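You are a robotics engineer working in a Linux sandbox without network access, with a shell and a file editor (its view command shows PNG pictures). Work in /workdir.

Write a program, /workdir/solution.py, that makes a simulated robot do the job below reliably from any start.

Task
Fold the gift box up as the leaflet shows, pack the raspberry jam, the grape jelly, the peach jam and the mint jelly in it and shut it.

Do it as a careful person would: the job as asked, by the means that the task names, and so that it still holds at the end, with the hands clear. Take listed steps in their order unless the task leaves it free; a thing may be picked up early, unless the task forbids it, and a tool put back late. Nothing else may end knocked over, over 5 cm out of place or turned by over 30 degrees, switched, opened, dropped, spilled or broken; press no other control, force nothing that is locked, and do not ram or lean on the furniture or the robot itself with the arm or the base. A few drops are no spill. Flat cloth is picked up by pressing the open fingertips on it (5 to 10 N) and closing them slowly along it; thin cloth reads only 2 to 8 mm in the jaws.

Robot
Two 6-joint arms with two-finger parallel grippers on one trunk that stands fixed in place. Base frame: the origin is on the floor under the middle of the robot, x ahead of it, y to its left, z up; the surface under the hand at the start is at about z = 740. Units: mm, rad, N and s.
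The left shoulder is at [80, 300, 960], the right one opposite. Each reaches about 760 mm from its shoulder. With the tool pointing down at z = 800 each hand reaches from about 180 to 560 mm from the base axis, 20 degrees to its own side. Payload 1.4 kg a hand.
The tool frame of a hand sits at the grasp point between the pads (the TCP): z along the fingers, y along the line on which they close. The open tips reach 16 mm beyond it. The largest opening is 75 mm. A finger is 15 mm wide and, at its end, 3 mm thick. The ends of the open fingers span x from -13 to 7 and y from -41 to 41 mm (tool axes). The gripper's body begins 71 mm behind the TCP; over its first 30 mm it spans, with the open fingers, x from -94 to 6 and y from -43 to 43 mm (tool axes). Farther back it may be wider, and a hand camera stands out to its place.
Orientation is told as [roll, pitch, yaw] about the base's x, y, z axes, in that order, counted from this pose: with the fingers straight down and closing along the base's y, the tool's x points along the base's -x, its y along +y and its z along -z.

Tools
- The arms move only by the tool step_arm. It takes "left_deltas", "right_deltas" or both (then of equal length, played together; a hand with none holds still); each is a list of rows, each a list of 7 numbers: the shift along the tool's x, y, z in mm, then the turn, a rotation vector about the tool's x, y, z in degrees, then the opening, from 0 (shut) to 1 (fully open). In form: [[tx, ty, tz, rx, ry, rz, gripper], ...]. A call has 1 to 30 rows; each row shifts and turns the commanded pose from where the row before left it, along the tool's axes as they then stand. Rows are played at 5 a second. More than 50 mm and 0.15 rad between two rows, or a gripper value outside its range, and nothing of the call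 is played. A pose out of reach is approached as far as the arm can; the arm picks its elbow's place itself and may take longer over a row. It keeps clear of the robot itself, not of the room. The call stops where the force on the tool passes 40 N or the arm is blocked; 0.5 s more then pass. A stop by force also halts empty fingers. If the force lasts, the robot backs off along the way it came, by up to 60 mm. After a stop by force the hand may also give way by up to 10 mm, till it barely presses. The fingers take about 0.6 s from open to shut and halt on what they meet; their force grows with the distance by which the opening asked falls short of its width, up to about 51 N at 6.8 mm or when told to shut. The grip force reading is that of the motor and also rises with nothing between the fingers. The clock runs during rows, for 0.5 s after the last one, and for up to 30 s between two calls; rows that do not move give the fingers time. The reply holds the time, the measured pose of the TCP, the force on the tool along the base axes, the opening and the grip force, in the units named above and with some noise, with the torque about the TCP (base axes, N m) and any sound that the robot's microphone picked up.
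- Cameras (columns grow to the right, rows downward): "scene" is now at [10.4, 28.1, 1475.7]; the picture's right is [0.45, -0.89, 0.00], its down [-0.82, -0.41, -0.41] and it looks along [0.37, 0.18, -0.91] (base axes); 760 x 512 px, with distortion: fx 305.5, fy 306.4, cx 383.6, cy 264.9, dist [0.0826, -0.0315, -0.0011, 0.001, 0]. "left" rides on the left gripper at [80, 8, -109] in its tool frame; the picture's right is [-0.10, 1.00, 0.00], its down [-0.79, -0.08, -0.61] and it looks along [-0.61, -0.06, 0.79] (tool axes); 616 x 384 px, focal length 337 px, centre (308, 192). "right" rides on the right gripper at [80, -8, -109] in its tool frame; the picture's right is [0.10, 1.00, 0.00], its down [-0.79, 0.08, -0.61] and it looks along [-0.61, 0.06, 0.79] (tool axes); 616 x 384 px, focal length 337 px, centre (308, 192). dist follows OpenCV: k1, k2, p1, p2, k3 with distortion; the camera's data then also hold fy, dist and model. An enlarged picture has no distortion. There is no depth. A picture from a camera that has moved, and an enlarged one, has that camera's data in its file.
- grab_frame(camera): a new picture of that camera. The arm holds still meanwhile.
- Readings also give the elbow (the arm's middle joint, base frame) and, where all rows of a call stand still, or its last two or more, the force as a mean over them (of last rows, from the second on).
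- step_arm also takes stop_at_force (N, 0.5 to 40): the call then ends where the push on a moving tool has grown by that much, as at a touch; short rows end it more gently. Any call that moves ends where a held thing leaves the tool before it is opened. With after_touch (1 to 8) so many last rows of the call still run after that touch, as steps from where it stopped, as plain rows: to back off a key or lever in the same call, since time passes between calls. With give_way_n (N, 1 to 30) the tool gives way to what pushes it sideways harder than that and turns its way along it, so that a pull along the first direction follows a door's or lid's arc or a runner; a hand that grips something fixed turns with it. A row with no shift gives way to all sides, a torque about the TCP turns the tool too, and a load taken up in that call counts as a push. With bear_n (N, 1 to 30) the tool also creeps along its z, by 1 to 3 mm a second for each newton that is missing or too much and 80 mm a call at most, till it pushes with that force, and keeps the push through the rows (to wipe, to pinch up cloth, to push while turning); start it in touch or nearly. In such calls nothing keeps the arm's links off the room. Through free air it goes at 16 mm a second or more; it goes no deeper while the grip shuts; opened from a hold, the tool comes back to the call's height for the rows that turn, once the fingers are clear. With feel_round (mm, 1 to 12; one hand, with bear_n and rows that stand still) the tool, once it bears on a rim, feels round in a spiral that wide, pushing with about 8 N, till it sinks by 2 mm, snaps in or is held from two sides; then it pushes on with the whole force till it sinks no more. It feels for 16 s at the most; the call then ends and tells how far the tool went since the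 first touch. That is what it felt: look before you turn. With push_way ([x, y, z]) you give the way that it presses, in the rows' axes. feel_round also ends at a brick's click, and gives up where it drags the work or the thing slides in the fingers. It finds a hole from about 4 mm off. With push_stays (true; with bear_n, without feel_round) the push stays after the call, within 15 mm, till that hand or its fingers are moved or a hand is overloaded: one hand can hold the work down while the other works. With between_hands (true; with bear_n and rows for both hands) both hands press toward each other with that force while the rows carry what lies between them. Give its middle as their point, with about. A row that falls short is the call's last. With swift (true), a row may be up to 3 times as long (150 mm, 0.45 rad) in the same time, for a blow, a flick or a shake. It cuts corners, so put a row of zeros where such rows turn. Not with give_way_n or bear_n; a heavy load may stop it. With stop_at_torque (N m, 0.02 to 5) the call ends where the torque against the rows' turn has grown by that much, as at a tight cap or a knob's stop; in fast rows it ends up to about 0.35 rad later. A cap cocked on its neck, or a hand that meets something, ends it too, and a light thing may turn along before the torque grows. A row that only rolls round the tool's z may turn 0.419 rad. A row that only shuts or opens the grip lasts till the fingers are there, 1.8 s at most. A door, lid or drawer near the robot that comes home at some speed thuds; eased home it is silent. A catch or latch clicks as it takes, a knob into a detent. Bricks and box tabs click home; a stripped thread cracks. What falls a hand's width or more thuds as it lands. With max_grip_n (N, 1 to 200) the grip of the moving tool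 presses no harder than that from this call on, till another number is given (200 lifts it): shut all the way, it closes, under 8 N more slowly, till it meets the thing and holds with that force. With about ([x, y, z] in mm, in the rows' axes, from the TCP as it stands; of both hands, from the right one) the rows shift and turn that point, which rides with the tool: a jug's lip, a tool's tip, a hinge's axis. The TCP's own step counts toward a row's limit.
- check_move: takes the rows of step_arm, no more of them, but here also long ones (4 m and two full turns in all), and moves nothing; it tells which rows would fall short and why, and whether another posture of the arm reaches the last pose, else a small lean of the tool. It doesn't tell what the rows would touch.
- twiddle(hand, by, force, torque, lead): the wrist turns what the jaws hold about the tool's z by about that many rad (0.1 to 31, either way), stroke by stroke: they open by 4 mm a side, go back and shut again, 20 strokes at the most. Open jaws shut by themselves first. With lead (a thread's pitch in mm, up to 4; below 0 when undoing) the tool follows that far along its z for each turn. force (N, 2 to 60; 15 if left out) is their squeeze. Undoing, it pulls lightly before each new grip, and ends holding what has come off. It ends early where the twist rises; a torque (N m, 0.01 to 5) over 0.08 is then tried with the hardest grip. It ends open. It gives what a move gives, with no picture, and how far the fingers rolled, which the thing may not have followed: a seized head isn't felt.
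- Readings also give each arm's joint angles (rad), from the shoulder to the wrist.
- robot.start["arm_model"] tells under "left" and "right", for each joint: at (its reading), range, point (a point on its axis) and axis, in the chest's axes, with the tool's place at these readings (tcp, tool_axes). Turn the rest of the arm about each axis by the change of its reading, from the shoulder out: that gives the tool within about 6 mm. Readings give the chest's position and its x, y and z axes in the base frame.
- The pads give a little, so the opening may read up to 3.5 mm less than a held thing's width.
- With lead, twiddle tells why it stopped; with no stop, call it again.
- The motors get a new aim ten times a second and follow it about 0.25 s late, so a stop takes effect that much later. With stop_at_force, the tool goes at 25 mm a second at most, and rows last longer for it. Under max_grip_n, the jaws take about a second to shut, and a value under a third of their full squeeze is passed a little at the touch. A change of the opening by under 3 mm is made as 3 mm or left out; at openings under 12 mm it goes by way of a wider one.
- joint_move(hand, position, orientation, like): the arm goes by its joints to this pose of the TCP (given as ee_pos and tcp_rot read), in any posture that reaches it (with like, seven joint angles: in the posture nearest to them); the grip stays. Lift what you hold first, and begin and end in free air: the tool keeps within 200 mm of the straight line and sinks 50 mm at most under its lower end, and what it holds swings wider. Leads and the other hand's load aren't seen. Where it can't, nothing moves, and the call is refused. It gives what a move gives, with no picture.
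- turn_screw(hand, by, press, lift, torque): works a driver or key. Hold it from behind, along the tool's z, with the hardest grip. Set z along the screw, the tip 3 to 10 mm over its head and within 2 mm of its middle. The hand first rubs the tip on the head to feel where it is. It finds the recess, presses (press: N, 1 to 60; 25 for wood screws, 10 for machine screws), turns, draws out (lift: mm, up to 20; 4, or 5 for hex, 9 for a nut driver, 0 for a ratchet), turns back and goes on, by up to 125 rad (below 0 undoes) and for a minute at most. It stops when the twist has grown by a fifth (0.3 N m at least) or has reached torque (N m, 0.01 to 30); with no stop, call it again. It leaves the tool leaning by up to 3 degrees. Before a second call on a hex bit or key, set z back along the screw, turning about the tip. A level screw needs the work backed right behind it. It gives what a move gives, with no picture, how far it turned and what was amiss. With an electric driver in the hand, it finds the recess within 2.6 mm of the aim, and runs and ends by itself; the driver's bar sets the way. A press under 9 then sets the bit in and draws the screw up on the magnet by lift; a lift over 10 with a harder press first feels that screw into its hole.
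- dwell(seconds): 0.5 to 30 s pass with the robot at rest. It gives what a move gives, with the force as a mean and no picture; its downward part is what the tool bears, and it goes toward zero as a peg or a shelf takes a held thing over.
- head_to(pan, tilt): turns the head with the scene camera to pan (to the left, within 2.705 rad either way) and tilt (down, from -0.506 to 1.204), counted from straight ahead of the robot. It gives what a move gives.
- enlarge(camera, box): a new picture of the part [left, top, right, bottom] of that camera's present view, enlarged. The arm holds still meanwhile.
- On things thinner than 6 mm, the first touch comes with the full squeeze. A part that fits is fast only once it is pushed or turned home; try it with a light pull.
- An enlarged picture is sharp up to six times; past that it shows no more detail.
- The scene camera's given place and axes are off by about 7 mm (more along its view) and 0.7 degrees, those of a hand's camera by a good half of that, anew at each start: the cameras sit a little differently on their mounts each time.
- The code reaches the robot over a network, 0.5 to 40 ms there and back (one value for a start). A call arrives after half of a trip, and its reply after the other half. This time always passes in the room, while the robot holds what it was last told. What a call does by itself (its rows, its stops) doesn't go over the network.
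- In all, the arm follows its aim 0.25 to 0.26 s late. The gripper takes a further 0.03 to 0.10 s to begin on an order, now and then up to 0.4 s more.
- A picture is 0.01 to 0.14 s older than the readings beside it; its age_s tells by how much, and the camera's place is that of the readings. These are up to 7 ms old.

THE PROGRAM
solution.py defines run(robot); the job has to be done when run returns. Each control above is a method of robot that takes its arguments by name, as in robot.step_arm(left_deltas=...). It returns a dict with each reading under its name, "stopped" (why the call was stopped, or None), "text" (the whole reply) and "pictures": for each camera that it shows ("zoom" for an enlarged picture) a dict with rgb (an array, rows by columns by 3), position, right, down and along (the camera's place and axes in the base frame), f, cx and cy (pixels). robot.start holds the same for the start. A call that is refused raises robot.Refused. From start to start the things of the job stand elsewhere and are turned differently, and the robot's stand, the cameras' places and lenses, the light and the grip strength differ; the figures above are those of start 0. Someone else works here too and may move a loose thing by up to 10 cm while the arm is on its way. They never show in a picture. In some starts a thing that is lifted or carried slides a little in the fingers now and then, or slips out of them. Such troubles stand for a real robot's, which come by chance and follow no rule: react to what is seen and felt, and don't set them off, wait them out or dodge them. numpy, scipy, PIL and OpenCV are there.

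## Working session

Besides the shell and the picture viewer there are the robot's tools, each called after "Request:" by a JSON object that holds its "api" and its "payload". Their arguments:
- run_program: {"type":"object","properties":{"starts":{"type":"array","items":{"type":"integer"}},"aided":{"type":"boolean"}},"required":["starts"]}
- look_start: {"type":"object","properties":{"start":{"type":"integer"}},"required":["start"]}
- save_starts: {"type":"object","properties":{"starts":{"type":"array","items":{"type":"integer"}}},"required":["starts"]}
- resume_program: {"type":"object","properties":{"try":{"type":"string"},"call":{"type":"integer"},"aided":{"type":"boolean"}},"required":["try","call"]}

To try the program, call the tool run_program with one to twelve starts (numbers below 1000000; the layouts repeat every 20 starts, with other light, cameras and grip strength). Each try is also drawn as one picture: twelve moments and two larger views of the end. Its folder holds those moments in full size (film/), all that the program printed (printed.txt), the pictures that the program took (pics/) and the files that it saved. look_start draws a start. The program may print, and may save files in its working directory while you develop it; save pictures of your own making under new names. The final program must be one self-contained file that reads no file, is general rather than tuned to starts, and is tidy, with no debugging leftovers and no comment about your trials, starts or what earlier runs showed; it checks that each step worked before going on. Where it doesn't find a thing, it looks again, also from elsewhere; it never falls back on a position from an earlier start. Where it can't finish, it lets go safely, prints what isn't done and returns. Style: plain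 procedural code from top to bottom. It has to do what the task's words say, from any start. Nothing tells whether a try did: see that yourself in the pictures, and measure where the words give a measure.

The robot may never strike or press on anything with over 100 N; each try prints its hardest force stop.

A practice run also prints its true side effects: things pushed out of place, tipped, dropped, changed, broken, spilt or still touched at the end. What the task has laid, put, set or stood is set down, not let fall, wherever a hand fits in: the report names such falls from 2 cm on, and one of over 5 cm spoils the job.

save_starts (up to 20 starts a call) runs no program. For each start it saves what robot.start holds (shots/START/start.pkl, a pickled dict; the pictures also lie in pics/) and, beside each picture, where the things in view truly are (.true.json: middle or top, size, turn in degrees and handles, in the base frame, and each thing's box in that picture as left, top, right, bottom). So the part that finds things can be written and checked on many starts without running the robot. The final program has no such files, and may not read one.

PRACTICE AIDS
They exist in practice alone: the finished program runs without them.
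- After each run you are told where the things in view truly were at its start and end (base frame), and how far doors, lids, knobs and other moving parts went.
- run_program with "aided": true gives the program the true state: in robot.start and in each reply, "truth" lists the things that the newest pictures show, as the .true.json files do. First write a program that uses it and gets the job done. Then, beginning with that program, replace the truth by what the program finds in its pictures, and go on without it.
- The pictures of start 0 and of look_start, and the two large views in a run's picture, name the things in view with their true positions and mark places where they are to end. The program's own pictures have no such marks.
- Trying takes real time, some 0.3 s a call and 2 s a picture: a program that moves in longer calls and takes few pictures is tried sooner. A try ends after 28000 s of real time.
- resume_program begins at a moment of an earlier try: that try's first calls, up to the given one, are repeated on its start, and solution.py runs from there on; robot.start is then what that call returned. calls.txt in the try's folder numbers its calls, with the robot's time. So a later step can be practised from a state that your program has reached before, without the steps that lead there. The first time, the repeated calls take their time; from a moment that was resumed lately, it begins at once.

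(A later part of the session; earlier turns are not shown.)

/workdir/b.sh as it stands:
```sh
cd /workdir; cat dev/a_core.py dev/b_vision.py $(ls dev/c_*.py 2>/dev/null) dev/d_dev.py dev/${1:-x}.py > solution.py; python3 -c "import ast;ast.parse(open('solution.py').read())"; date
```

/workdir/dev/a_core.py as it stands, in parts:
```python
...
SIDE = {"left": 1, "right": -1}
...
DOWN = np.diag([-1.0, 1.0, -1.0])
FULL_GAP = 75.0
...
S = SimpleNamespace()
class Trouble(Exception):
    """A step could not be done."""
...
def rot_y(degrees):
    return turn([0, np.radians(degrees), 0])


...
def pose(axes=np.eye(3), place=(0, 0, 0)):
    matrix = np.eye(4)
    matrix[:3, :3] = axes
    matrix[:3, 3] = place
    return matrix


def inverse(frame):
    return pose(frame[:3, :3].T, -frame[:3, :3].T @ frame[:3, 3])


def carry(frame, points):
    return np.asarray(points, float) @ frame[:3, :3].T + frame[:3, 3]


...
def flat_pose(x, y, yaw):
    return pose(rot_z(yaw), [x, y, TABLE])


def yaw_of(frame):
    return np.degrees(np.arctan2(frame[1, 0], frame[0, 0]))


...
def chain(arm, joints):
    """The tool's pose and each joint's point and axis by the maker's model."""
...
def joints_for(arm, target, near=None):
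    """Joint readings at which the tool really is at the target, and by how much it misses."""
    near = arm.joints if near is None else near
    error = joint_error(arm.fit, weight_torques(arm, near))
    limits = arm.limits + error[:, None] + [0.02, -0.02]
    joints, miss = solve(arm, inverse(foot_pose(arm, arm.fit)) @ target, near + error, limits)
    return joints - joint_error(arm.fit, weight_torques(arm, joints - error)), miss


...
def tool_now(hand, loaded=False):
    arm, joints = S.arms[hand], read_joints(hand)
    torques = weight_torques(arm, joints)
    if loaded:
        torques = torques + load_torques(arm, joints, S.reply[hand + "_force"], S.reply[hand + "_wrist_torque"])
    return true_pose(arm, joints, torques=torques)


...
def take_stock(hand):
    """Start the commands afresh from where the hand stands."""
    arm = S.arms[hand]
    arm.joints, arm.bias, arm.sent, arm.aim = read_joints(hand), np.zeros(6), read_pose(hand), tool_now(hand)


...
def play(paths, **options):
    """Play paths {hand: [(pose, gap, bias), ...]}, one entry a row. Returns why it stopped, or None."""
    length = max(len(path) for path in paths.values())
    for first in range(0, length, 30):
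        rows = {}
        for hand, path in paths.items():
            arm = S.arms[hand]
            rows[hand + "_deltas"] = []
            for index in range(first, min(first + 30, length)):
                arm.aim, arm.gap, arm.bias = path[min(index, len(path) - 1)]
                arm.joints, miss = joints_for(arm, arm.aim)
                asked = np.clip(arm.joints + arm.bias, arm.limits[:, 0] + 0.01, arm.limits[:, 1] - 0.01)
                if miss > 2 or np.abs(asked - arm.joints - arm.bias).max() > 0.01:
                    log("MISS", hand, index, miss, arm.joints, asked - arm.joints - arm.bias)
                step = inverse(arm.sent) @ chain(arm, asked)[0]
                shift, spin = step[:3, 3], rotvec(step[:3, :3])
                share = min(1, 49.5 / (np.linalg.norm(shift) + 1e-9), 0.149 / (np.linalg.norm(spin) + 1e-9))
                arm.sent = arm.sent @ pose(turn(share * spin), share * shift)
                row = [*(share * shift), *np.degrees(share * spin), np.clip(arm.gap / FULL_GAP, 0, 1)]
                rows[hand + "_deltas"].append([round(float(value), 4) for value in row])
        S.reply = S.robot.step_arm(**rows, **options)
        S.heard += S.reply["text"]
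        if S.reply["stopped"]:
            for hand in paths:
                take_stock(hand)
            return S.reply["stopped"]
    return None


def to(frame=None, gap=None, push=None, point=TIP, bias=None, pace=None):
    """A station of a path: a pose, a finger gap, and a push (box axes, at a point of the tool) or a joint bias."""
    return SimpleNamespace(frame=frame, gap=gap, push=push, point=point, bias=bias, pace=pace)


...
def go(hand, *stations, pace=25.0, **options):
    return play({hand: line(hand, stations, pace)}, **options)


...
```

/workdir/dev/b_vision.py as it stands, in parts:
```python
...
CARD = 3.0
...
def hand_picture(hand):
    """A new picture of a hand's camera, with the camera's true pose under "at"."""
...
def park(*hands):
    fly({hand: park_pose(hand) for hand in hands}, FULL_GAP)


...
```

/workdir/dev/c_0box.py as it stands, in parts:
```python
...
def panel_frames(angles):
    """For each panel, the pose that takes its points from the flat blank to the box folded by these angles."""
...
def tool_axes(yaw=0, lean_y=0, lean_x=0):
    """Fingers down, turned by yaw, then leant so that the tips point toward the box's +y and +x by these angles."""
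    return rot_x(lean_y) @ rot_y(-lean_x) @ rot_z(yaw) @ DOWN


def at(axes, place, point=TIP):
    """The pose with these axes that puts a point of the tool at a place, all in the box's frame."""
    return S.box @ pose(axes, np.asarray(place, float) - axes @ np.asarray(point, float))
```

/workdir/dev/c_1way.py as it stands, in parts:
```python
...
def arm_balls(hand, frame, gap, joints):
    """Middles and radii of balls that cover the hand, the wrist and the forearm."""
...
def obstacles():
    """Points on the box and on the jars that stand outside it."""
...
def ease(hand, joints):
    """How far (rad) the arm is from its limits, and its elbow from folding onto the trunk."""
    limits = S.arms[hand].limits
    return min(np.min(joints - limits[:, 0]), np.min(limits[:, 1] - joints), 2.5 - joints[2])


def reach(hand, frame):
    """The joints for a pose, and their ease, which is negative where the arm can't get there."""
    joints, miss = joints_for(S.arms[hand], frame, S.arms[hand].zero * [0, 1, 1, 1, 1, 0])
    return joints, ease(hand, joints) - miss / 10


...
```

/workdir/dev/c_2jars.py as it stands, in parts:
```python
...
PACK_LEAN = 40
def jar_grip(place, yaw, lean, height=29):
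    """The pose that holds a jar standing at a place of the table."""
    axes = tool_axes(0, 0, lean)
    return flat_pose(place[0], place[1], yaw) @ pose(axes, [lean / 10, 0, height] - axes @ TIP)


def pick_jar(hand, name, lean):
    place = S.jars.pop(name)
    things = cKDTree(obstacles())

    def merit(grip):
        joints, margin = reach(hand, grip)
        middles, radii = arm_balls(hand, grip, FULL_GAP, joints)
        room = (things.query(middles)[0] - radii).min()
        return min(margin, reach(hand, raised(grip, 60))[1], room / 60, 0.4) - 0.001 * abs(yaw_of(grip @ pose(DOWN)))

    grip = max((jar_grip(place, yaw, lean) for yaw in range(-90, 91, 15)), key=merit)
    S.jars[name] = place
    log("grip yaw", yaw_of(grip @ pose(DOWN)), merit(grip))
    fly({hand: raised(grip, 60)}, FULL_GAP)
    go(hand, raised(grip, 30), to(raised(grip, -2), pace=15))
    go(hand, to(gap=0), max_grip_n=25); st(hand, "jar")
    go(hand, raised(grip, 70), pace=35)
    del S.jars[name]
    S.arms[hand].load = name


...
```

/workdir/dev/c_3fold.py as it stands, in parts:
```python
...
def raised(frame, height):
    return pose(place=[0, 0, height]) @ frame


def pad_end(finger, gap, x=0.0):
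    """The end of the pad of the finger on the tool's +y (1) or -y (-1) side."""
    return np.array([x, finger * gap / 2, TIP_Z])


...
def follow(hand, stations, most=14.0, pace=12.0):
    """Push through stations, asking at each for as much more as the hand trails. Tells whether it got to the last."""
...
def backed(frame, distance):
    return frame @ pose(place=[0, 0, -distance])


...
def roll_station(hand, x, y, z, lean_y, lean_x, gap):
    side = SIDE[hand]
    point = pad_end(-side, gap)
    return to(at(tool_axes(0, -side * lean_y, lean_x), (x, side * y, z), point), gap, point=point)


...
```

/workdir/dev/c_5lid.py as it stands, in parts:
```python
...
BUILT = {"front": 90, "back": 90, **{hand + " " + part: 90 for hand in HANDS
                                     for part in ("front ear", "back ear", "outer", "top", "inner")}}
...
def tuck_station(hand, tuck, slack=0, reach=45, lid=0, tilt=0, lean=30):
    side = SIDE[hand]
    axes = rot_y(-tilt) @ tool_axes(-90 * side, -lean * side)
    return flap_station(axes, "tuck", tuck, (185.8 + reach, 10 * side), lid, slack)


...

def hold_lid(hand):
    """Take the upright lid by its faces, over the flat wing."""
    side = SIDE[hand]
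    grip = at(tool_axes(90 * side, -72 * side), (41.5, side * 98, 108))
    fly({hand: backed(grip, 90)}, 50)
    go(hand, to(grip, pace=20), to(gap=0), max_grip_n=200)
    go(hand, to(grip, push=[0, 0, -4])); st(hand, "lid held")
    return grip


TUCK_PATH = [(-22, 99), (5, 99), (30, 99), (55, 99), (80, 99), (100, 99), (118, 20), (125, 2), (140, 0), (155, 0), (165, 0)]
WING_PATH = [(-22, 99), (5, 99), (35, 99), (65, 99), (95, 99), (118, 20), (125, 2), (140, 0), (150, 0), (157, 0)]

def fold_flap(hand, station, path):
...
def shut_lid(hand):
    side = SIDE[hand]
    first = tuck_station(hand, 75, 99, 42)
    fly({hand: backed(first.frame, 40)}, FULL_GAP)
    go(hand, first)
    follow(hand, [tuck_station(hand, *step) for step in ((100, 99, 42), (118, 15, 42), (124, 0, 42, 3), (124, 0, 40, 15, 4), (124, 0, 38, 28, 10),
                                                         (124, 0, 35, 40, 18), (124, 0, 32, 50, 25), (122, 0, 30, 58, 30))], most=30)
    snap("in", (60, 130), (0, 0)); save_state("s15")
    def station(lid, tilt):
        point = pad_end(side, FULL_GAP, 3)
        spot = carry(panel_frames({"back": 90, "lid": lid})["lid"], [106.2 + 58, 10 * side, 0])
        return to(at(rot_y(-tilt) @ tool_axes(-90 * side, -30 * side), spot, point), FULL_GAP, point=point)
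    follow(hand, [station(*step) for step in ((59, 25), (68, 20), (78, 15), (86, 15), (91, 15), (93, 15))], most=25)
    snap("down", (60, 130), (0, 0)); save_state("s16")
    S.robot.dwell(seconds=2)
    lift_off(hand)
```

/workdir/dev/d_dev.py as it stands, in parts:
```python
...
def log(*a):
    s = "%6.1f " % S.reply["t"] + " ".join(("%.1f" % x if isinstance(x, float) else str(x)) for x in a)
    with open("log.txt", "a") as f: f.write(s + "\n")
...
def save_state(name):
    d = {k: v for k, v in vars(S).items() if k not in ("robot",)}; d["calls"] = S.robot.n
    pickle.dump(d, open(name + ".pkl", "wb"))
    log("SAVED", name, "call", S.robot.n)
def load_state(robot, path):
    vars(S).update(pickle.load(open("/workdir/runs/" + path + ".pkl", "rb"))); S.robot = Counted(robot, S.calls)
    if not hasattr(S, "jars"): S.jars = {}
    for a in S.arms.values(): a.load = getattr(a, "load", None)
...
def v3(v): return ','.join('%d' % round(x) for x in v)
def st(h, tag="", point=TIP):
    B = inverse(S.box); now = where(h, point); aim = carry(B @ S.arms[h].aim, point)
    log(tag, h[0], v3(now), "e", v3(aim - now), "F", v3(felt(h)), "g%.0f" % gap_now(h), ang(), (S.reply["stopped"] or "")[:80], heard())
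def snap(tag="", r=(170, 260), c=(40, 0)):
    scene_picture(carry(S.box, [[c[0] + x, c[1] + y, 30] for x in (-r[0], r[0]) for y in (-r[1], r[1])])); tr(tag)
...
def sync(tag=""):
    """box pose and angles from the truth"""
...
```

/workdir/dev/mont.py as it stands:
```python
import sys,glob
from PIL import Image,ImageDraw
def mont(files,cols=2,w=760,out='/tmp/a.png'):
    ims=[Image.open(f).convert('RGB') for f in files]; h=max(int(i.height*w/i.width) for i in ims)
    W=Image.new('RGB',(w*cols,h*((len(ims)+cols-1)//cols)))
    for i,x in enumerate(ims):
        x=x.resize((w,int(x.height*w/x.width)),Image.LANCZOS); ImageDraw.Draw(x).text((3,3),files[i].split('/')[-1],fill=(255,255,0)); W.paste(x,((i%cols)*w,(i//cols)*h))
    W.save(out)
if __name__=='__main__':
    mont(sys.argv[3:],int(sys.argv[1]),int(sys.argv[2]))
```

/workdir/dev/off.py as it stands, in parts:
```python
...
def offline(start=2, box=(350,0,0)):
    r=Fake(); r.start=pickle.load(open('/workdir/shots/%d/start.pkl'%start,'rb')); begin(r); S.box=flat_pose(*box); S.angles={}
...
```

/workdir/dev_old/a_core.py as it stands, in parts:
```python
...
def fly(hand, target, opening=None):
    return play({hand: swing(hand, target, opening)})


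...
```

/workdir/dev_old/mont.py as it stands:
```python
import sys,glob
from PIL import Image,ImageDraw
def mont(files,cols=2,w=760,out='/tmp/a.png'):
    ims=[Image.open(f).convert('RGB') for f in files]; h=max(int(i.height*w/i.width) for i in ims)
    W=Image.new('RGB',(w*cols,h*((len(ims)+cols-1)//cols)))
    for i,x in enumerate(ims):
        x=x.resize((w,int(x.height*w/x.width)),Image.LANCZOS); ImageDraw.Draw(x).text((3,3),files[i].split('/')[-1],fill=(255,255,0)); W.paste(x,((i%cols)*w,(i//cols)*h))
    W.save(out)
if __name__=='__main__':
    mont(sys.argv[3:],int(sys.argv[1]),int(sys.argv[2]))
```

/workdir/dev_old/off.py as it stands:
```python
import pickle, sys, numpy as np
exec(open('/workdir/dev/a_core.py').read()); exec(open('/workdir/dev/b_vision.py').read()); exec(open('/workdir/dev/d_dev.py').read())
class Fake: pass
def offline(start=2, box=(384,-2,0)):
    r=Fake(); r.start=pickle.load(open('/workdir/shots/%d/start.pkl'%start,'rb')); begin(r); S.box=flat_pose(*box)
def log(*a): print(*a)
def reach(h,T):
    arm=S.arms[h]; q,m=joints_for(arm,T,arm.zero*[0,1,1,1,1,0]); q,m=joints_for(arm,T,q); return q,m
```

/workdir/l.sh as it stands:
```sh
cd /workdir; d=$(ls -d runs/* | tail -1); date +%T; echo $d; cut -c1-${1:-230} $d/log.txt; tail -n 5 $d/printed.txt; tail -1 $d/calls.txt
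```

```bash
cd /workdir; sh l.sh;  python3 dev/mont.py 4 400 $(ls runs/039_start2/pics/*zoom.png)
```

```text
16:30:29
runs/039_start2
 492.6 lid held r 41,-97,106 e 0,-1,2 F 0,-1,4 g2 back=90 front=90 LI=108 LT=70 RFE=89 RI=97 RO=90 RT=82  
 492.6 MISS left 12 17.3 [ 0.5  1.1  0.1  1.5  1.1 -1.1] [0. 0. 0. 0. 0. 0.]
 497.1 MISS left 0 22.1 [ 0.5  1.   0.5  1.4  1.1 -1.1] [0. 0. 0. 0. 0. 0.]
 497.1 MISS left 1 34.5 [ 0.5  1.   0.5  1.4  1.1 -1.1] [0. 0. 0. 0. 0. 0.]
 498.1 MISS left 0 24.9 [ 0.5  1.   0.5  1.4  1.1 -1. ] [0. 0. 0. 0. 0. 0.]
 498.1 MISS left 1 15.3 [ 0.5  1.   0.5  1.4  1.1 -1. ] [0. 0. 0. 0. 0. 0.]
 499.0 MISS left 0 5.7 [ 0.5  1.3  0.1  1.5  1.1 -1. ] [ 0.  0.  0. -0. -0.  0.]
 499.0 MISS left 1 26.6 [ 0.5  1.2  0.1  1.5  1.1 -1. ] [ 0.  0.  0. -0.  0.  0.]
 499.9  f l 64,-2,195 e -25,12,-4 F 2,-1,0 g75   
 499.9 MISS left 0 44.2 [ 0.5  1.3  0.1  1.5  1.1 -1. ] [-0.  -0.   0.1 -0.   0.   0. ]
 499.9 MISS left 1 423.3 [ 0.5  2.   0.1  1.5  1.1 -1. ] [ 0.  -0.1  0.1 -0.1  0.   0. ]
 499.9 MISS left 2 421.0 [ 0.5  2.   0.1  1.5  1.1 -1. ] [-0.  -0.1  0.2 -0.1  0.   0. ]
 499.9 MISS left 3 419.4 [ 0.5  2.   0.1  1.5  1.1 -1. ] [ 0.  -0.1  0.2 -0.1  0.   0. ]
 499.9 MISS left 4 417.8 [ 0.5  2.   0.1  1.5  1.1 -1. ] [-0.  -0.1  0.3 -0.1 -0.   0. ]
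 499.9 MISS left 5 416.2 [ 0.5  2.   0.1  1.5  1.1 -1. ] [ 0.  -0.2  0.3 -0.2  0.   0. ]
 501.8  f l 29,23,18 e 2,-1,0 F -1,2,1 g75 back=91 LBE=89 RW=4 stopped in row 6 (left hand): the force on the tool passed its limit at 45 N (th stopped in row 6 (left hand): the force on the tool passed its limit at 45 N (the read
 501.8 over TRUTH ([386.0, -14.0, 741.0], -85.0, 0) 
 509.0 rest TRUTH ([386.0, -12.0, 742.0], -85.0, 0) lid=3 tuck=6
 509.0 SAVED s13 call 349
 509.0 tight way left 2087.3 25
 519.9  f l 39,153,109 e 1,1,0 F 0,0,-2 g75 LO=90 lid=2 RW=1 tuck=2  
 520.8  f l 19,148,108 e 0,-1,1 F 2,2,-1 g75 LI=105 LW=4  
 521.7  f l 9,134,108 e -5,-3,1 F 3,3,0 g74 LW=14 RW=4  
 522.6  f l 1,111,110 e -2,-1,-1 F 4,5,0 g74 LW=8 RW=9  
 523.5  f l 3,92,109 e 0,1,0 F 4,5,0 g59 LW=13  
 524.3  f l 8,89,109 e -2,0,0 F 6,6,0 g38 LW=14  
 525.0  f l 13,80,110 e 0,1,-1 F 3,4,1 g29   
 526.2  f l 18,75,110 e 1,1,-1 F 1,3,1 g24 LW=11 RW=7  
 527.5  f l 23,74,109 e 1,0,0 F 1,1,2 g19 LI=83 LO=87 LT=62  
 527.5 over TRUTH ([387.0, -16.0, 741.0], -85.0, 0) 
 533.6 rest TRUTH ([387.0, -12.0, 741.0], -86.0, 0) LI=64 LO=51 LT=52 RW=4
 539.5  f r 40,-153,110 e -1,-1,-1 F 2,-2,-1 g75 LFE=89 LW=4 RW=1  
 540.4  f r 20,-149,109 e -1,2,0 F 2,-1,-2 g75 RW=4  
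 541.4  f r 5,-132,108 e -1,0,1 F 2,-1,-1 g75 RW=7  
 542.3  f r 0,-109,110 e 0,0,-1 F 2,-1,-1 g75   
 543.3  f r 3,-93,109 e 0,0,0 F 1,-1,0 g59 RW=8  
 544.5  f r 7,-89,109 e -1,0,0 F 2,-1,-1 g39 RW=7  
 545.3  f r 12,-80,110 e 1,-1,-1 F 0,0,0 g30 RW=4  
 546.0  f r 19,-77,110 e 0,1,-1 F -1,0,0 g24 RW=1  
 547.2  f r 23,-74,109 e 0,0,0 F 0,1,0 g20   
 547.2 over TRUTH ([363.0, -6.0, 741.0], -92.0, 0) 
 553.2 rest TRUTH ([354.0, -7.0, 741.0], -96.0, 0) 
 558.2 flaps TRUTH ([353.0, -6.0, 741.0], -95.0, 0) LW=1
 558.2  TRUTH ([353.0, -6.0, 741.0], -95.0, 0) 
 558.2 SAVED s14 call 388
 562.9  f l 1,9,141 e -1,1,-1 F 1,-1,0 g75   
 563.8  f l 14,7,138 e -10,3,-11 F 2,1,15 g54   
 564.5  f l -5,9,131 e 8,1,-9 F -4,5,27 g36 back=88 lid=13 tuck=16  
 565.4  f l 0,8,109 e -6,2,5 F -1,1,7 g38 back=87 lid=35 tuck=1  
 566.3  f l -4,8,104 e -11,2,0 F 2,-2,5 g36 back=89 lid=39 RW=-2 tuck=-1  
 567.8  f l -13,8,96 e -8,2,-2 F 2,-3,4 g36 lid=46 RW=-7  
 568.7  f l -17,10,90 e -7,0,-4 F 4,-2,5 g36 LI=77 lid=52 RI=95 RT=85  
 569.4  f l -20,10,85 e -8,0,-7 F 5,-1,6 g36 LI=87 lid=57 RI=93 RT=86  
 569.4 in TRUTH ([366.0, -3.0, 744.0], -91.0, 2) 
 569.4 SAVED s15 call 399
 570.7  f l -3,6,101 e -4,4,-4 F 2,2,5 g75 LI=78 lid=54 tuck=3  
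 571.6  f l -4,6,98 e -8,4,-9 F 2,3,8 g75 LI=82 lid=57  
 572.3  f l -1,3,93 e -14,7,-14 F 1,2,13 g75 LI=94 lid=61 RI=92 RT=88  
 573.0  f l 1,2,86 e -17,8,-14 F 1,5,20 g75 back=88 LBE=92 LI=103 lid=65  
 573.8  f l 1,1,83 e -18,9,-17 F 2,7,24 g75 LFE=91 LI=105 lid=67 RI=90 RT=89  
 573.8 down TRUTH ([349.0, -4.0, 741.0], -92.0, 0) 
 573.8 SAVED s16 call 405
 582.3 shut TRUTH ([349.0, -4.0, 741.0], -92.0, 0) LBE=90 LI=74 LT=43 RW=-1
410 582.3 s enlarge
```

View /tmp/a.png

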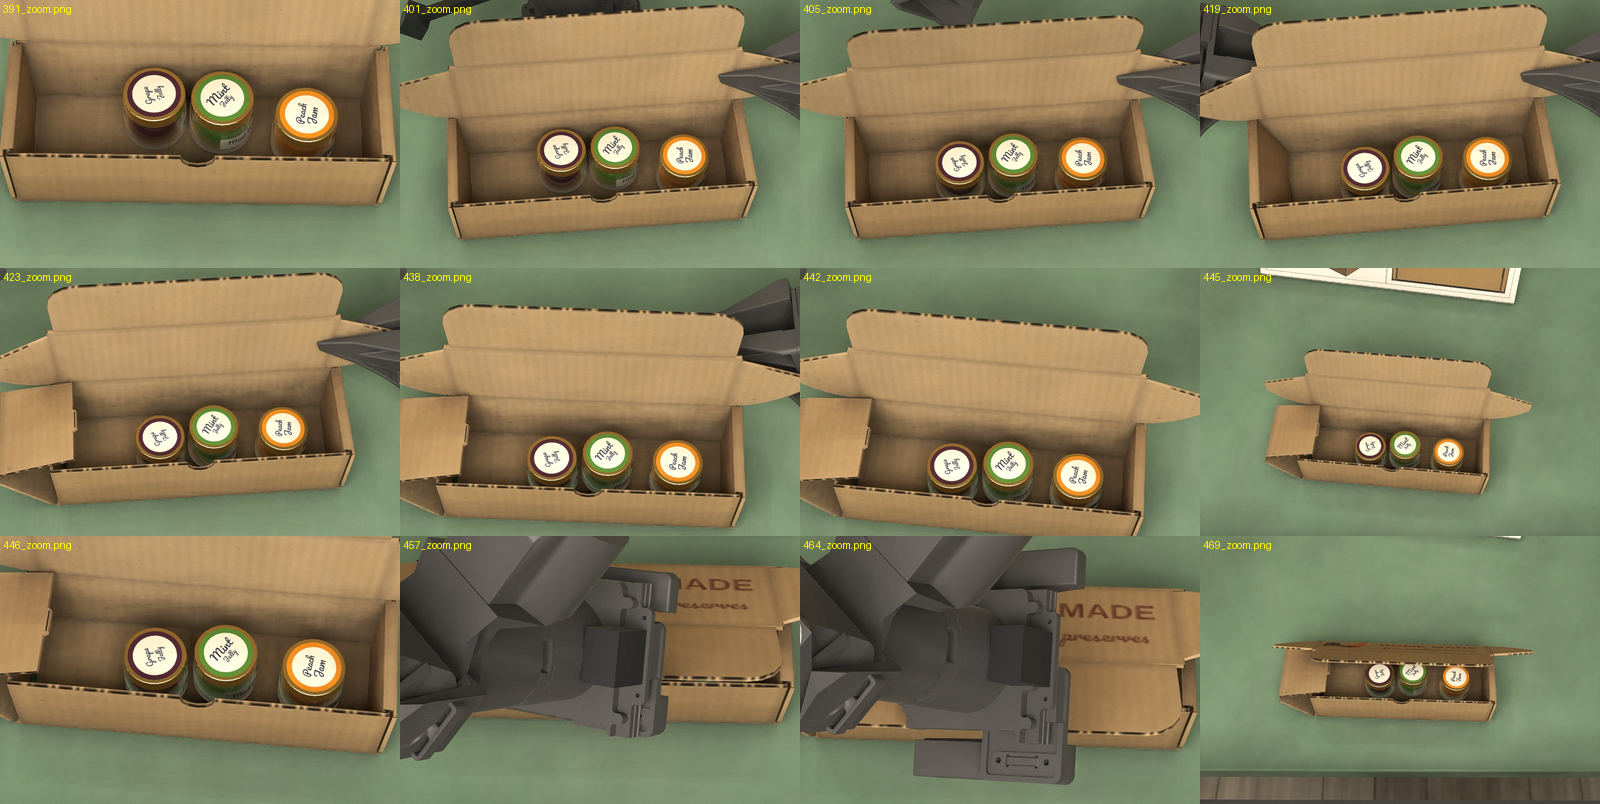

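```bash
cd /workdir; cat > /tmp/t.py <<'E'
exec(open('/workdir/dev/off.py').read())
offline(2,(400,-9,0))
def tg(hand,lid,tuck,yaw,lean,y,reach):
    side=SIDE[hand]
    return at(rot_y(-lid-tuck)@tool_axes(yaw*side,-lean*side), carry(panel_frames({'back':90,'lid':lid,'tuck':tuck})['tuck'],[185.8+reach,side*y,1.5]))
arm=S.arms['left']
for bx,by in ((360,0),(400,0),(400,-60),(440,0)):
  S.box=flat_pose(bx,by,0)
  for yaw in (-90,90):
    row=[]
    for lean in (0,20,35,50,65,80,90):
        y=0 if lean<55 else 60
        q=None; last=None; first=None
        for T in range(0,135,5):
            G=tg('left',0,T,yaw,lean,y,20)
            q,m=joints_for(arm,G,arm.zero*[0,1,1,1,1,0] if q is None or first is None else q); q,m=joints_for(arm,G,q)
            w=chain(arm,q)[1][3]
            ok=m<1 and ease('left',q)>0.04 and q[2]>0.5 and w[0]>215
            if ok:
                if first is None: first=T
                last=T
            elif first is not None: break
        row.append('%d:%s-%s'%(lean,first,last))
    print(bx,by,yaw,' '.join(row))
E
python3 /tmp/t.py
```

```text
360 0 -90 0:5-55 20:0-45 35:0-45 50:0-40 65:0-25 80:0-25 90:0-20
360 0 90 0:None-None 20:None-None 35:40-40 50:35-40 65:0-40 80:40-75 90:None-None
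400 0 -90 0:10-75 20:0-65 35:0-60 50:0-50 65:0-40 80:0-45 90:0-45
400 0 90 0:None-None 20:45-55 35:25-50 50:25-60 65:0-80 80:35-85 90:65-130
400 -60 -90 0:20-80 20:5-70 35:0-70 50:0-80 65:0-50 80:0-65 90:0-55
400 -60 90 0:None-None 20:60-80 35:50-80 50:45-80 65:35-80 80:55-90 90:65-130
440 0 -90 0:15-90 20:5-85 35:0-80 50:0-70 65:0-55 80:0-80 90:0-70
440 0 90 0:65-85 20:35-70 35:0-80 50:5-80 65:0-85 80:30-95 90:65-130
```

```bash
cd /workdir; ls runs/006_start2/pics/*.png | head -30 | tr '\n' ' '; python3 - <<'E'
from PIL import Image
import glob
a=Image.open('/workdir/runs/039_start2/pics/446_zoom.png').crop((0,80,380,400)).resize((760,640),Image.LANCZOS)
f=sorted(glob.glob('/workdir/runs/006_start2/pics/*left.png'))
b=Image.open(f[len(f)//2]).resize((1027,640),Image.LANCZOS)
W=Image.new('RGB',(1787,640)); W.paste(a,(0,0)); W.paste(b,(760,0)); W.save('/tmp/a.png')
E
```

```text
runs/006_start2/pics/000_left.png runs/006_start2/pics/000_right.png runs/006_start2/pics/000_scene.png runs/006_start2/pics/003_scene.png runs/006_start2/pics/004_zoom.png runs/006_start2/pics/006_left.png runs/006_start2/pics/008_left.png runs/006_start2/pics/011_left.png runs/006_start2/pics/013_left.png runs/006_start2/pics/016_left.png runs/006_start2/pics/018_left.png runs/006_start2/pics/021_left.png runs/006_start2/pics/023_left.png runs/006_start2/pics/027_right.png runs/006_start2/pics/029_right.png runs/006_start2/pics/032_right.png runs/006_start2/pics/034_right.png runs/006_start2/pics/037_right.png runs/006_start2/pics/039_right.png runs/006_start2/pics/042_right.png runs/006_start2/pics/044_right.png runs/006_start2/pics/047_right.png 
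```

View /tmp/a.png

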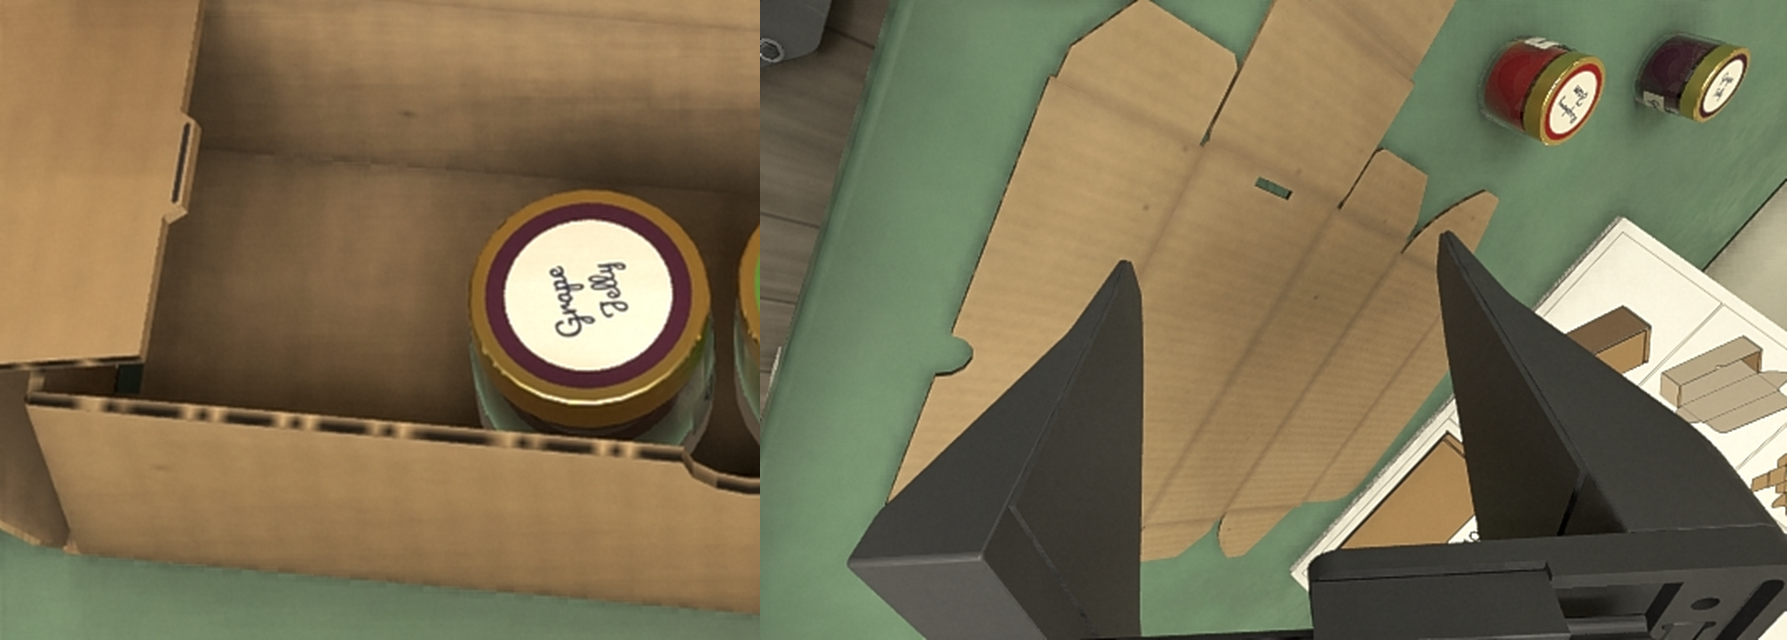

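```bash
cd /workdir; python3 - <<'E'
s=open('dev/a_core.py').read()
s=s.replace("""    limits = arm.limits + error[:, None] + [0.02, -0.02]
""","""    limits = arm.limits + error[:, None] + [0.02, -0.02]
    limits[2, 0] = 0.35
""")
s=s.replace("""                    log("MISS", hand, index, miss, arm.joints, asked - arm.joints - arm.bias)
""","""                    log("MISS", hand, index, miss, arm.joints, asked - arm.joints - arm.bias)
                if miss > 40:
                    for each in paths:
                        take_stock(each)
                    raise Trouble("the " + hand + " arm can't reach there")
""")
open('dev/a_core.py','w').write(s)
s=open('dev/c_2jars.py').read()
a=s.index('def pick_jar'); s=s[:a]+'''def best_grip(hand, name, lean):
    place = S.jars.pop(name)
    things = cKDTree(obstacles())
    S.jars[name] = place

    def merit(grip):
        joints, margin = reach(hand, grip)
        middles, radii = arm_balls(hand, grip, FULL_GAP, joints)
        room = (things.query(middles)[0] - radii).min()
        return min(margin, reach(hand, raised(grip, 60))[1], room / 60, 0.4) - 0.001 * abs(yaw_of(grip @ pose(DOWN)))

    return max((jar_grip(place, yaw, lean) for yaw in range(-90, 91, 15)), key=merit)


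def pick_jar(hand, name, lean):
    for _ in range(3):
        grip, place = best_grip(hand, name, lean), S.jars[name]
        fly({hand: raised(grip, 60)}, FULL_GAP)
        hand_picture(hand); true_jars()
        if np.linalg.norm(np.subtract(S.jars[name], place)) < 6:
            break
        log("moved", place, S.jars[name])
    go(hand, raised(grip, 30), to(raised(grip, -2), pace=15))
    go(hand, to(gap=0), max_grip_n=25); st(hand, "jar")
    go(hand, raised(grip, 70), pace=35)
    del S.jars[name]
    S.arms[hand].load = name


def pack_jar(hand, lower, y):
    axes = tool_axes(0, 0, PACK_LEAN)
    fly({hand: at(axes, (-30, lower, 112))})
    go(hand, at(axes, (-6, lower, 108)), at(axes, (4, lower, 76)), to(at(axes, (8, lower, 36)), pace=12))
    go(hand, to(at(axes, (8, y, 35)), pace=8), to(at(axes, (8, y, 30)), pace=5)); st(hand, "set")
    go(hand, to(gap=47), to(), max_grip_n=200)
    S.arms[hand].load = None
    go(hand, to(at(axes, (4, y, 60)), pace=12), at(axes, (-20, y, 100)))
'''
open('dev/c_2jars.py','w').write(s)
s=open('dev/c_5lid.py').read()
a=s.index('def hold_lid'); b=s.index('WING_PATH')
s=s[:a]+'''def tuck_grip(hand, tuck, lid=0, lean=28, reach=38):
    """The pose that holds the tuck flap by its faces."""
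    side = SIDE[hand]
    spot = carry(panel_frames({"back": 90, "lid": lid, "tuck": tuck})["tuck"], [185.8 + reach, 10 * side, CARD / 2])
    return at(rot_y(-lid - tuck) @ tool_axes(-90 * side, -lean * side), spot)


def hold_tuck(hand):
    grip = tuck_grip(hand, 0)
    fly({hand: backed(grip, 40)}, 50)
    go(hand, to(grip, pace=15), to(gap=0), max_grip_n=200)
    go(hand, to(grip, push=[0, 0, -12])); st(hand, "tuck held")


def leave_tuck(hand):
    grip = tuck_grip(hand, 0)
    go(hand, to(tool_now(hand, True)), to(gap=50), backed(grip, 45))


def fold_tuck(hand):
    side = SIDE[hand]
    for tuck in (20, 40, 58):
        go(hand, to(tuck_grip(hand, tuck, 3), push=[0, 0, -8]), pace=12); st(hand, "rot")
    def station(tuck, pitch):
        spot = carry(panel_frames({"back": 90, "lid": 5, "tuck": tuck})["tuck"], [185.8 + 42, 10 * side, 0])
        point = pad_end(side, 45, 3)
        return to(at(rot_y(-pitch) @ tool_axes(-90 * side, -28 * side), spot, point), 45, point=point)
    follow(hand, [station(*step) for step in ((62, 58), (72, 55), (84, 52), (96, 50), (106, 50), (114, 50))], most=25); snap("palm", (60, 130), (20, 0))
    S.robot.dwell(seconds=2)
    go(hand, station(95, 50), station(75, 50), station(55, 50), pace=15)
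    go(hand, backed(station(55, 50).frame, 35)); snap("rest", (60, 130), (20, 0))


'''+s[b:]
s=s.replace("first = tuck_station(hand, 75, 99, 42)","first = tuck_station(hand, 50, 99, 45)").replace("for step in ((100, 99, 42),","for step in ((75, 99, 45), (100, 99, 42),")
open('dev/c_5lid.py','w').write(s)
s=open('dev/d_dev.py').read()
s+='''def true_jars():
    for x in S.reply["truth"]:
        if x["name"][-3:] in ("jam", "lly") and x["name"][0] in S.jars: S.jars[x["name"][0]] = tuple(x["centre"][:2])
def jars_now():
    log([(x["name"][:5], v3(carry(inverse(S.box), x["centre"]))) for x in S.reply["truth"] if x["name"][-3:] in ("jam", "lly")])
'''
open('dev/d_dev.py','w').write(s)
E
cat > dev/x.py <<'E'
def run(robot):
    load_state(robot, "038_start2/s11")
    hand = "left"
    def rs(gap):
        s = roll_station(hand, 10, 120 - max(gap, 10) / 2, 20, 0, 38, max(gap, 10)); s.gap = gap; return s
    fly({hand: backed(rs(30).frame, 75)}, 30); snap("", (60, 70), (0, 120))
    go(hand, rs(30)); go(hand, to(gap=0), max_grip_n=200); st(hand, "pinch")
    for f in (14, 8, 5, 3):
        go(hand, to(), to(), to(), max_grip_n=f); st(hand, "relax %d %.1f" % (f, S.reply["left_grip_force"]))
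    go(hand, to(gap=30), max_grip_n=200); go(hand, backed(rs(30).frame, 90)); st(hand, "off")
    park(hand); sync("seated"); S.angles = dict(BUILT)
    for hand, name, lower, y in (("left", "r", 58, 75), ("left", "g", 8, 27), ("right", "p", -40, -18), ("right", "m", -71, -68)):
        pick_jar(hand, name, PACK_LEAN); pack_jar(hand, lower, y)
        if name in "gm": park(hand); sync("packed"); snap("", (60, 130), (0, 0)); jars_now()
    S.angles = dict(BUILT); save_state("s12")
    hold_tuck("right"); fold_flap("left", wing_station, WING_PATH); S.angles["left wing"] = 90; leave_tuck("right"); park("right")
    hold_tuck("left"); fold_flap("right", wing_station, WING_PATH); S.angles["right wing"] = 90; park("right"); save_state("s13")
    fold_tuck("left"); S.angles["tuck"] = 62; save_state("s14")
    shut_lid("left"); park("left"); sync("shut")
E
sh b.sh
```

```text
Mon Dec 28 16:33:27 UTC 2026
```

Request:
{"api": "resume_program", "payload": {"try": "038_start2", "call": 297, "aided": true}}

```text
start 2: the program crashed; ended at 525 s after 78 calls; force stops 0; side effects: gift lid is still touched; gift flap is still touched; gift left dust is still touched; picture: runs/040_start2/film.png
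truly, at the start (base frame, mm): gift box middle [384.0, -2.0, 741.0], turned -88.0 degrees; raspberry jam middle [479.0, 220.0, 761.0], turned -178.0 degrees; gift box inside top [388.0, -2.0, 743.0], turned -88.0 degrees; grape jelly middle [597.0, 288.0, 761.0], turned 22.0 degrees; peach jam middle [460.0, -335.0, 761.0], turned -1.0 degrees; mint jelly middle [593.0, -352.0, 761.0], turned -43.0 degrees; gift box left outer wall middle [379.0, 154.0, 741.0], turned to -0.0 degrees (shut 90.0, open 0.0); gift box left wall top middle [378.0, 190.0, 741.0], turned to -0.0 degrees (shut 90.0, open 0.0); gift box left front ear middle [308.0, 133.0, 741.0], turned to -0.0 degrees (shut 90.0, open 0.0); gift box left inner wall middle [377.0, 224.0, 741.0], turned to -0.0 degrees (shut 90.0, open 0.0); gift box left back ear middle [452.0, 138.0, 741.0], turned to 0.0 degrees (shut 90.0, open 0.0); gift box right front ear middle [316.0, -142.0, 741.0], turned to -0.0 degrees (shut 90.0, open 0.0); gift box left lid wing middle [525.0, 137.0, 741.0], turned to 0.0 degrees (shut 90.0, open 0.0); gift box front wall middle [310.0, -4.0, 741.0], turned to -0.0 degrees (shut 90.0, open 0.0); gift box right outer wall middle [388.0, -158.0, 741.0], turned to -0.0 degrees (shut 90.0, open 0.0); gift box right wall top middle [389.0, -194.0, 741.0], turned to -0.0 degrees (shut 90.0, open 0.0)
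truly, at the end (base frame, mm): gift box middle [377.0, -18.0, 741.0], turned -81.0 degrees; raspberry jam middle [366.0, 54.0, 764.0], turned 177.0 degrees; gift box inside top [381.0, -18.0, 743.0], turned -81.0 degrees; grape jelly middle [373.0, 12.0, 764.0], turned 33.0 degrees; peach jam middle [383.0, -36.0, 764.0], turned -1.0 degrees; mint jelly middle [389.0, -89.0, 764.0], turned -34.0 degrees; gift box left lid wing middle [381.0, 82.0, 844.0], turned to 126.4 degrees (shut 90.0, open 0.0); gift box tuck flap middle [412.0, -13.0, 915.0], turned to -3.9 degrees (shut 90.0, open 0.0); gift box left inner wall middle [356.0, 118.0, 802.0], turned to 67.5 degrees (shut 90.0, open 0.0); gift box left back ear middle [382.0, 104.0, 772.0], turned to 88.4 degrees (shut 90.0, open 0.0); gift box left front ear middle [335.0, 97.0, 773.0], turned to 89.5 degrees (shut 90.0, open 0.0); gift box lid middle [414.0, -12.0, 846.0], turned to 2.3 degrees (shut 90.0, open 0.0); gift box left outer wall middle [355.0, 127.0, 765.0], turned to 44.7 degrees (shut 90.0, open 0.0); gift box back wall middle [417.0, -12.0, 774.0], turned to 91.2 degrees (shut 90.0, open 0.0); gift box front wall middle [335.0, -25.0, 774.0], turned to 88.4 degrees (shut 90.0, open 0.0); gift box right lid wing middle [435.0, -146.0, 845.0], turned to 0.8 degrees (shut 90.0, open 0.0)
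truly, parts that move: gift box left outer wall turns from 90 (shut) to 0 (open) degrees: -0 at the start, -0 to 90.3 on the way, 44.7 at the end; gift box left wall top turns from 90 (shut) to 0 (open) degrees: -0 at the start, -0 to 99.8 on the way, 54 at the end; gift box left front ear turns from 90 (shut) to 0 (open) degrees: -0 at the start, -0 to 90.3 on the way, 89.5 at the end; gift box left inner wall turns from 90 (shut) to 0 (open) degrees: -0 at the start, -0 to 110.8 on the way, 67.5 at the end; gift box left back ear turns from 90 (shut) to 0 (open) degrees: 0 at the start, 0 to 89.9 on the way, 88.4 at the end; gift box right front ear turns from 90 (shut) to 0 (open) degrees: -0 at the start, -0 to 89.3 on the way, 89.3 at the end; gift box left lid wing turns from 90 (shut) to 0 (open) degrees: 0 at the start, -0.7 to 126.4 on the way, 126.4 at the end; gift box front wall turns from 90 (shut) to 0 (open) degrees: -0 at the start, -0 to 90 on the way, 88.4 at the end
Traceback (most recent call last):
  File "solution.py", line 1220, in run
    hold_tuck("right"); fold_flap("left", wing_station, WING_PATH); S.angles["left wing"] = 90; leave_tuck("right"); park("right")
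                        ~~~~~~~~~^^^^^^^^^^^^^^^^^^^^^^^^^^^^^^^^^
  File "solution.py", line 1116, in fold_flap
    follow(hand, [station(hand, *step) for step in path[1:]])
    ~~~~~~^^^^^^^^^^^^^^^^^^^^^^^^^^^^^^^^^^^^^^^^^^^^^^^^^^^
  File "solution.py", line 829, in follow
    stopped = go(hand, station, pace=pace)
  File "solution.py", line 305, in go
    return play({hand: line(hand, stations, pace)}, **options)
  File "solution.py", line 263, in play
    raise Trouble("the " + hand + " arm can't reach there")
<run_path>.Trouble: the left arm can't reach there
```

```bash
cd /workdir; sh l.sh;  python3 dev/mont.py 5 320 $(ls runs/040_start2/pics/*zoom.png | tail -n 12)
```

```text
16:38:31
runs/040_start2
 410.9  TRUTH ([403.0, -10.0, 741.0], -91.0, 0) back=89 front=90 LBE=89 LFE=89 LI=108 LO=90 LT=70 RFE=89 RI=98 RT=81
 413.6 pinch l 9,121,18 e 1,-1,2 F -1,1,0 g8 LI=111  
 414.8 relax 14 17.8 l 9,121,18 e 1,-1,2 F -1,1,1 g9   
 415.9 relax 8 10.8 l 9,121,18 e 1,-1,2 F 0,0,0 g9   
 417.0 relax 5 5.7 l 10,120,19 e 0,0,1 F 1,0,0 g9   
 418.1 relax 3 6.2 l 9,121,19 e 1,-1,1 F 0,0,1 g9   
 421.0 off l -44,120,89 e -1,0,2 F 0,1,-2 g30 LI=72 LO=84 LT=59  
 423.5 seated TRUTH ([377.0, -18.0, 741.0], -81.0, 0) LI=64 LO=52 LT=53 RO=90
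 425.8 moved (502, 373) (509.0, 380.0)
 426.6 moved (509.0, 380.0) (565.0, 437.0)
 431.6 jar l 260,420,26 e 0,0,1 F 0,1,0 g42   
 440.7 set l 7,75,30 e 1,0,0 F 0,-1,1 g42 LI=66 LO=40  
 450.9 jar l 271,267,29 e -1,0,-2 F 0,0,2 g42   
 459.8 set l 9,25,33 e -1,2,-3 F -2,0,4 g42   
 466.2 packed TRUTH ([377.0, -18.0, 741.0], -81.0, 0) 
 466.2  TRUTH ([377.0, -18.0, 741.0], -81.0, 0) RBE=89
 466.2 [('raspb', '0,73,24'), ('grape', '0,21,24')]
 472.9 jar r 63,-420,29 e -1,1,-2 F 1,0,0 g42   
 481.0 set r 9,-19,34 e -1,1,-4 F 0,-1,0 g42   
 492.6 jar r 167,-364,28 e -2,-1,-1 F 0,0,1 g42   
 500.7 set r 9,-70,31 e -1,2,-1 F -1,0,0 g42   
 506.4 packed TRUTH ([377.0, -18.0, 741.0], -81.0, 0) 
 506.4  TRUTH ([377.0, -18.0, 741.0], -81.0, 0) 
 506.4 [('raspb', '0,73,24'), ('grape', '1,30,24'), ('peach', '3,-19,24'), ('mint ', '1,-71,24')]
 506.4 SAVED s12 call 363
 513.6 tuck held r 42,-8,184 e -1,-2,0 F 0,1,16 g2   
 519.9  f l 42,153,107 e -2,1,2 F 2,0,0 g75 back=90 LW=11  
 520.8  f l 20,149,108 e -1,-1,1 F 2,1,0 g75 LW=40 tuck=-2  
 521.7  f l 2,130,109 e 2,1,0 F 0,1,-1 g75 LO=43 LW=74  
 521.7 MISS left 0 2.6 [ 0.   0.7  2.3 -0.2  0.4  2. ] [-0.  0. -0. -0.  0.  0.]
 521.7 MISS left 1 14.0 [ 0.1  0.7  2.3 -0.3  0.4  2. ] [ 0.  0.  0. -0.  0. -0.]
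 522.8  f l -5,111,107 e 5,-2,2 F 1,2,0 g75 LW=99  
 522.8 MISS left 0 22.1 [ 0.1  0.7  2.3 -0.4  0.4  2. ] [-0. -0.  0. -0.  0. -0.]
 522.8 MISS left 1 29.8 [ 0.1  0.7  2.4 -0.5  0.4  2. ] [0. 0. 0. 0. 0. 0.]
 523.7  f l -6,97,102 e 10,-3,7 F 0,0,-1 g59 LW=115  
 523.7 MISS left 0 35.6 [ 0.1  0.7  2.4 -0.5  0.5  2. ] [-0.  0.  0.  0.  0.  0.]
 525.0  f l 2,91,101 e 4,-2,8 F 2,0,0 g40 LI=68 LW=126 lid=2 tuck=-4  
 525.0 MISS left 0 41.6 [ 0.2  0.7  2.4 -0.5  0.5  2. ] [0. 0. 0. 0. 0. 0.]
  File "solution.py", line 305, in go
    return play({hand: line(hand, stations, pace)}, **options)
  File "solution.py", line 263, in play
    raise Trouble("the " + hand + " arm can't reach there")
<run_path>.Trouble: the left arm can't reach there
375 525.0 s step_arm
```

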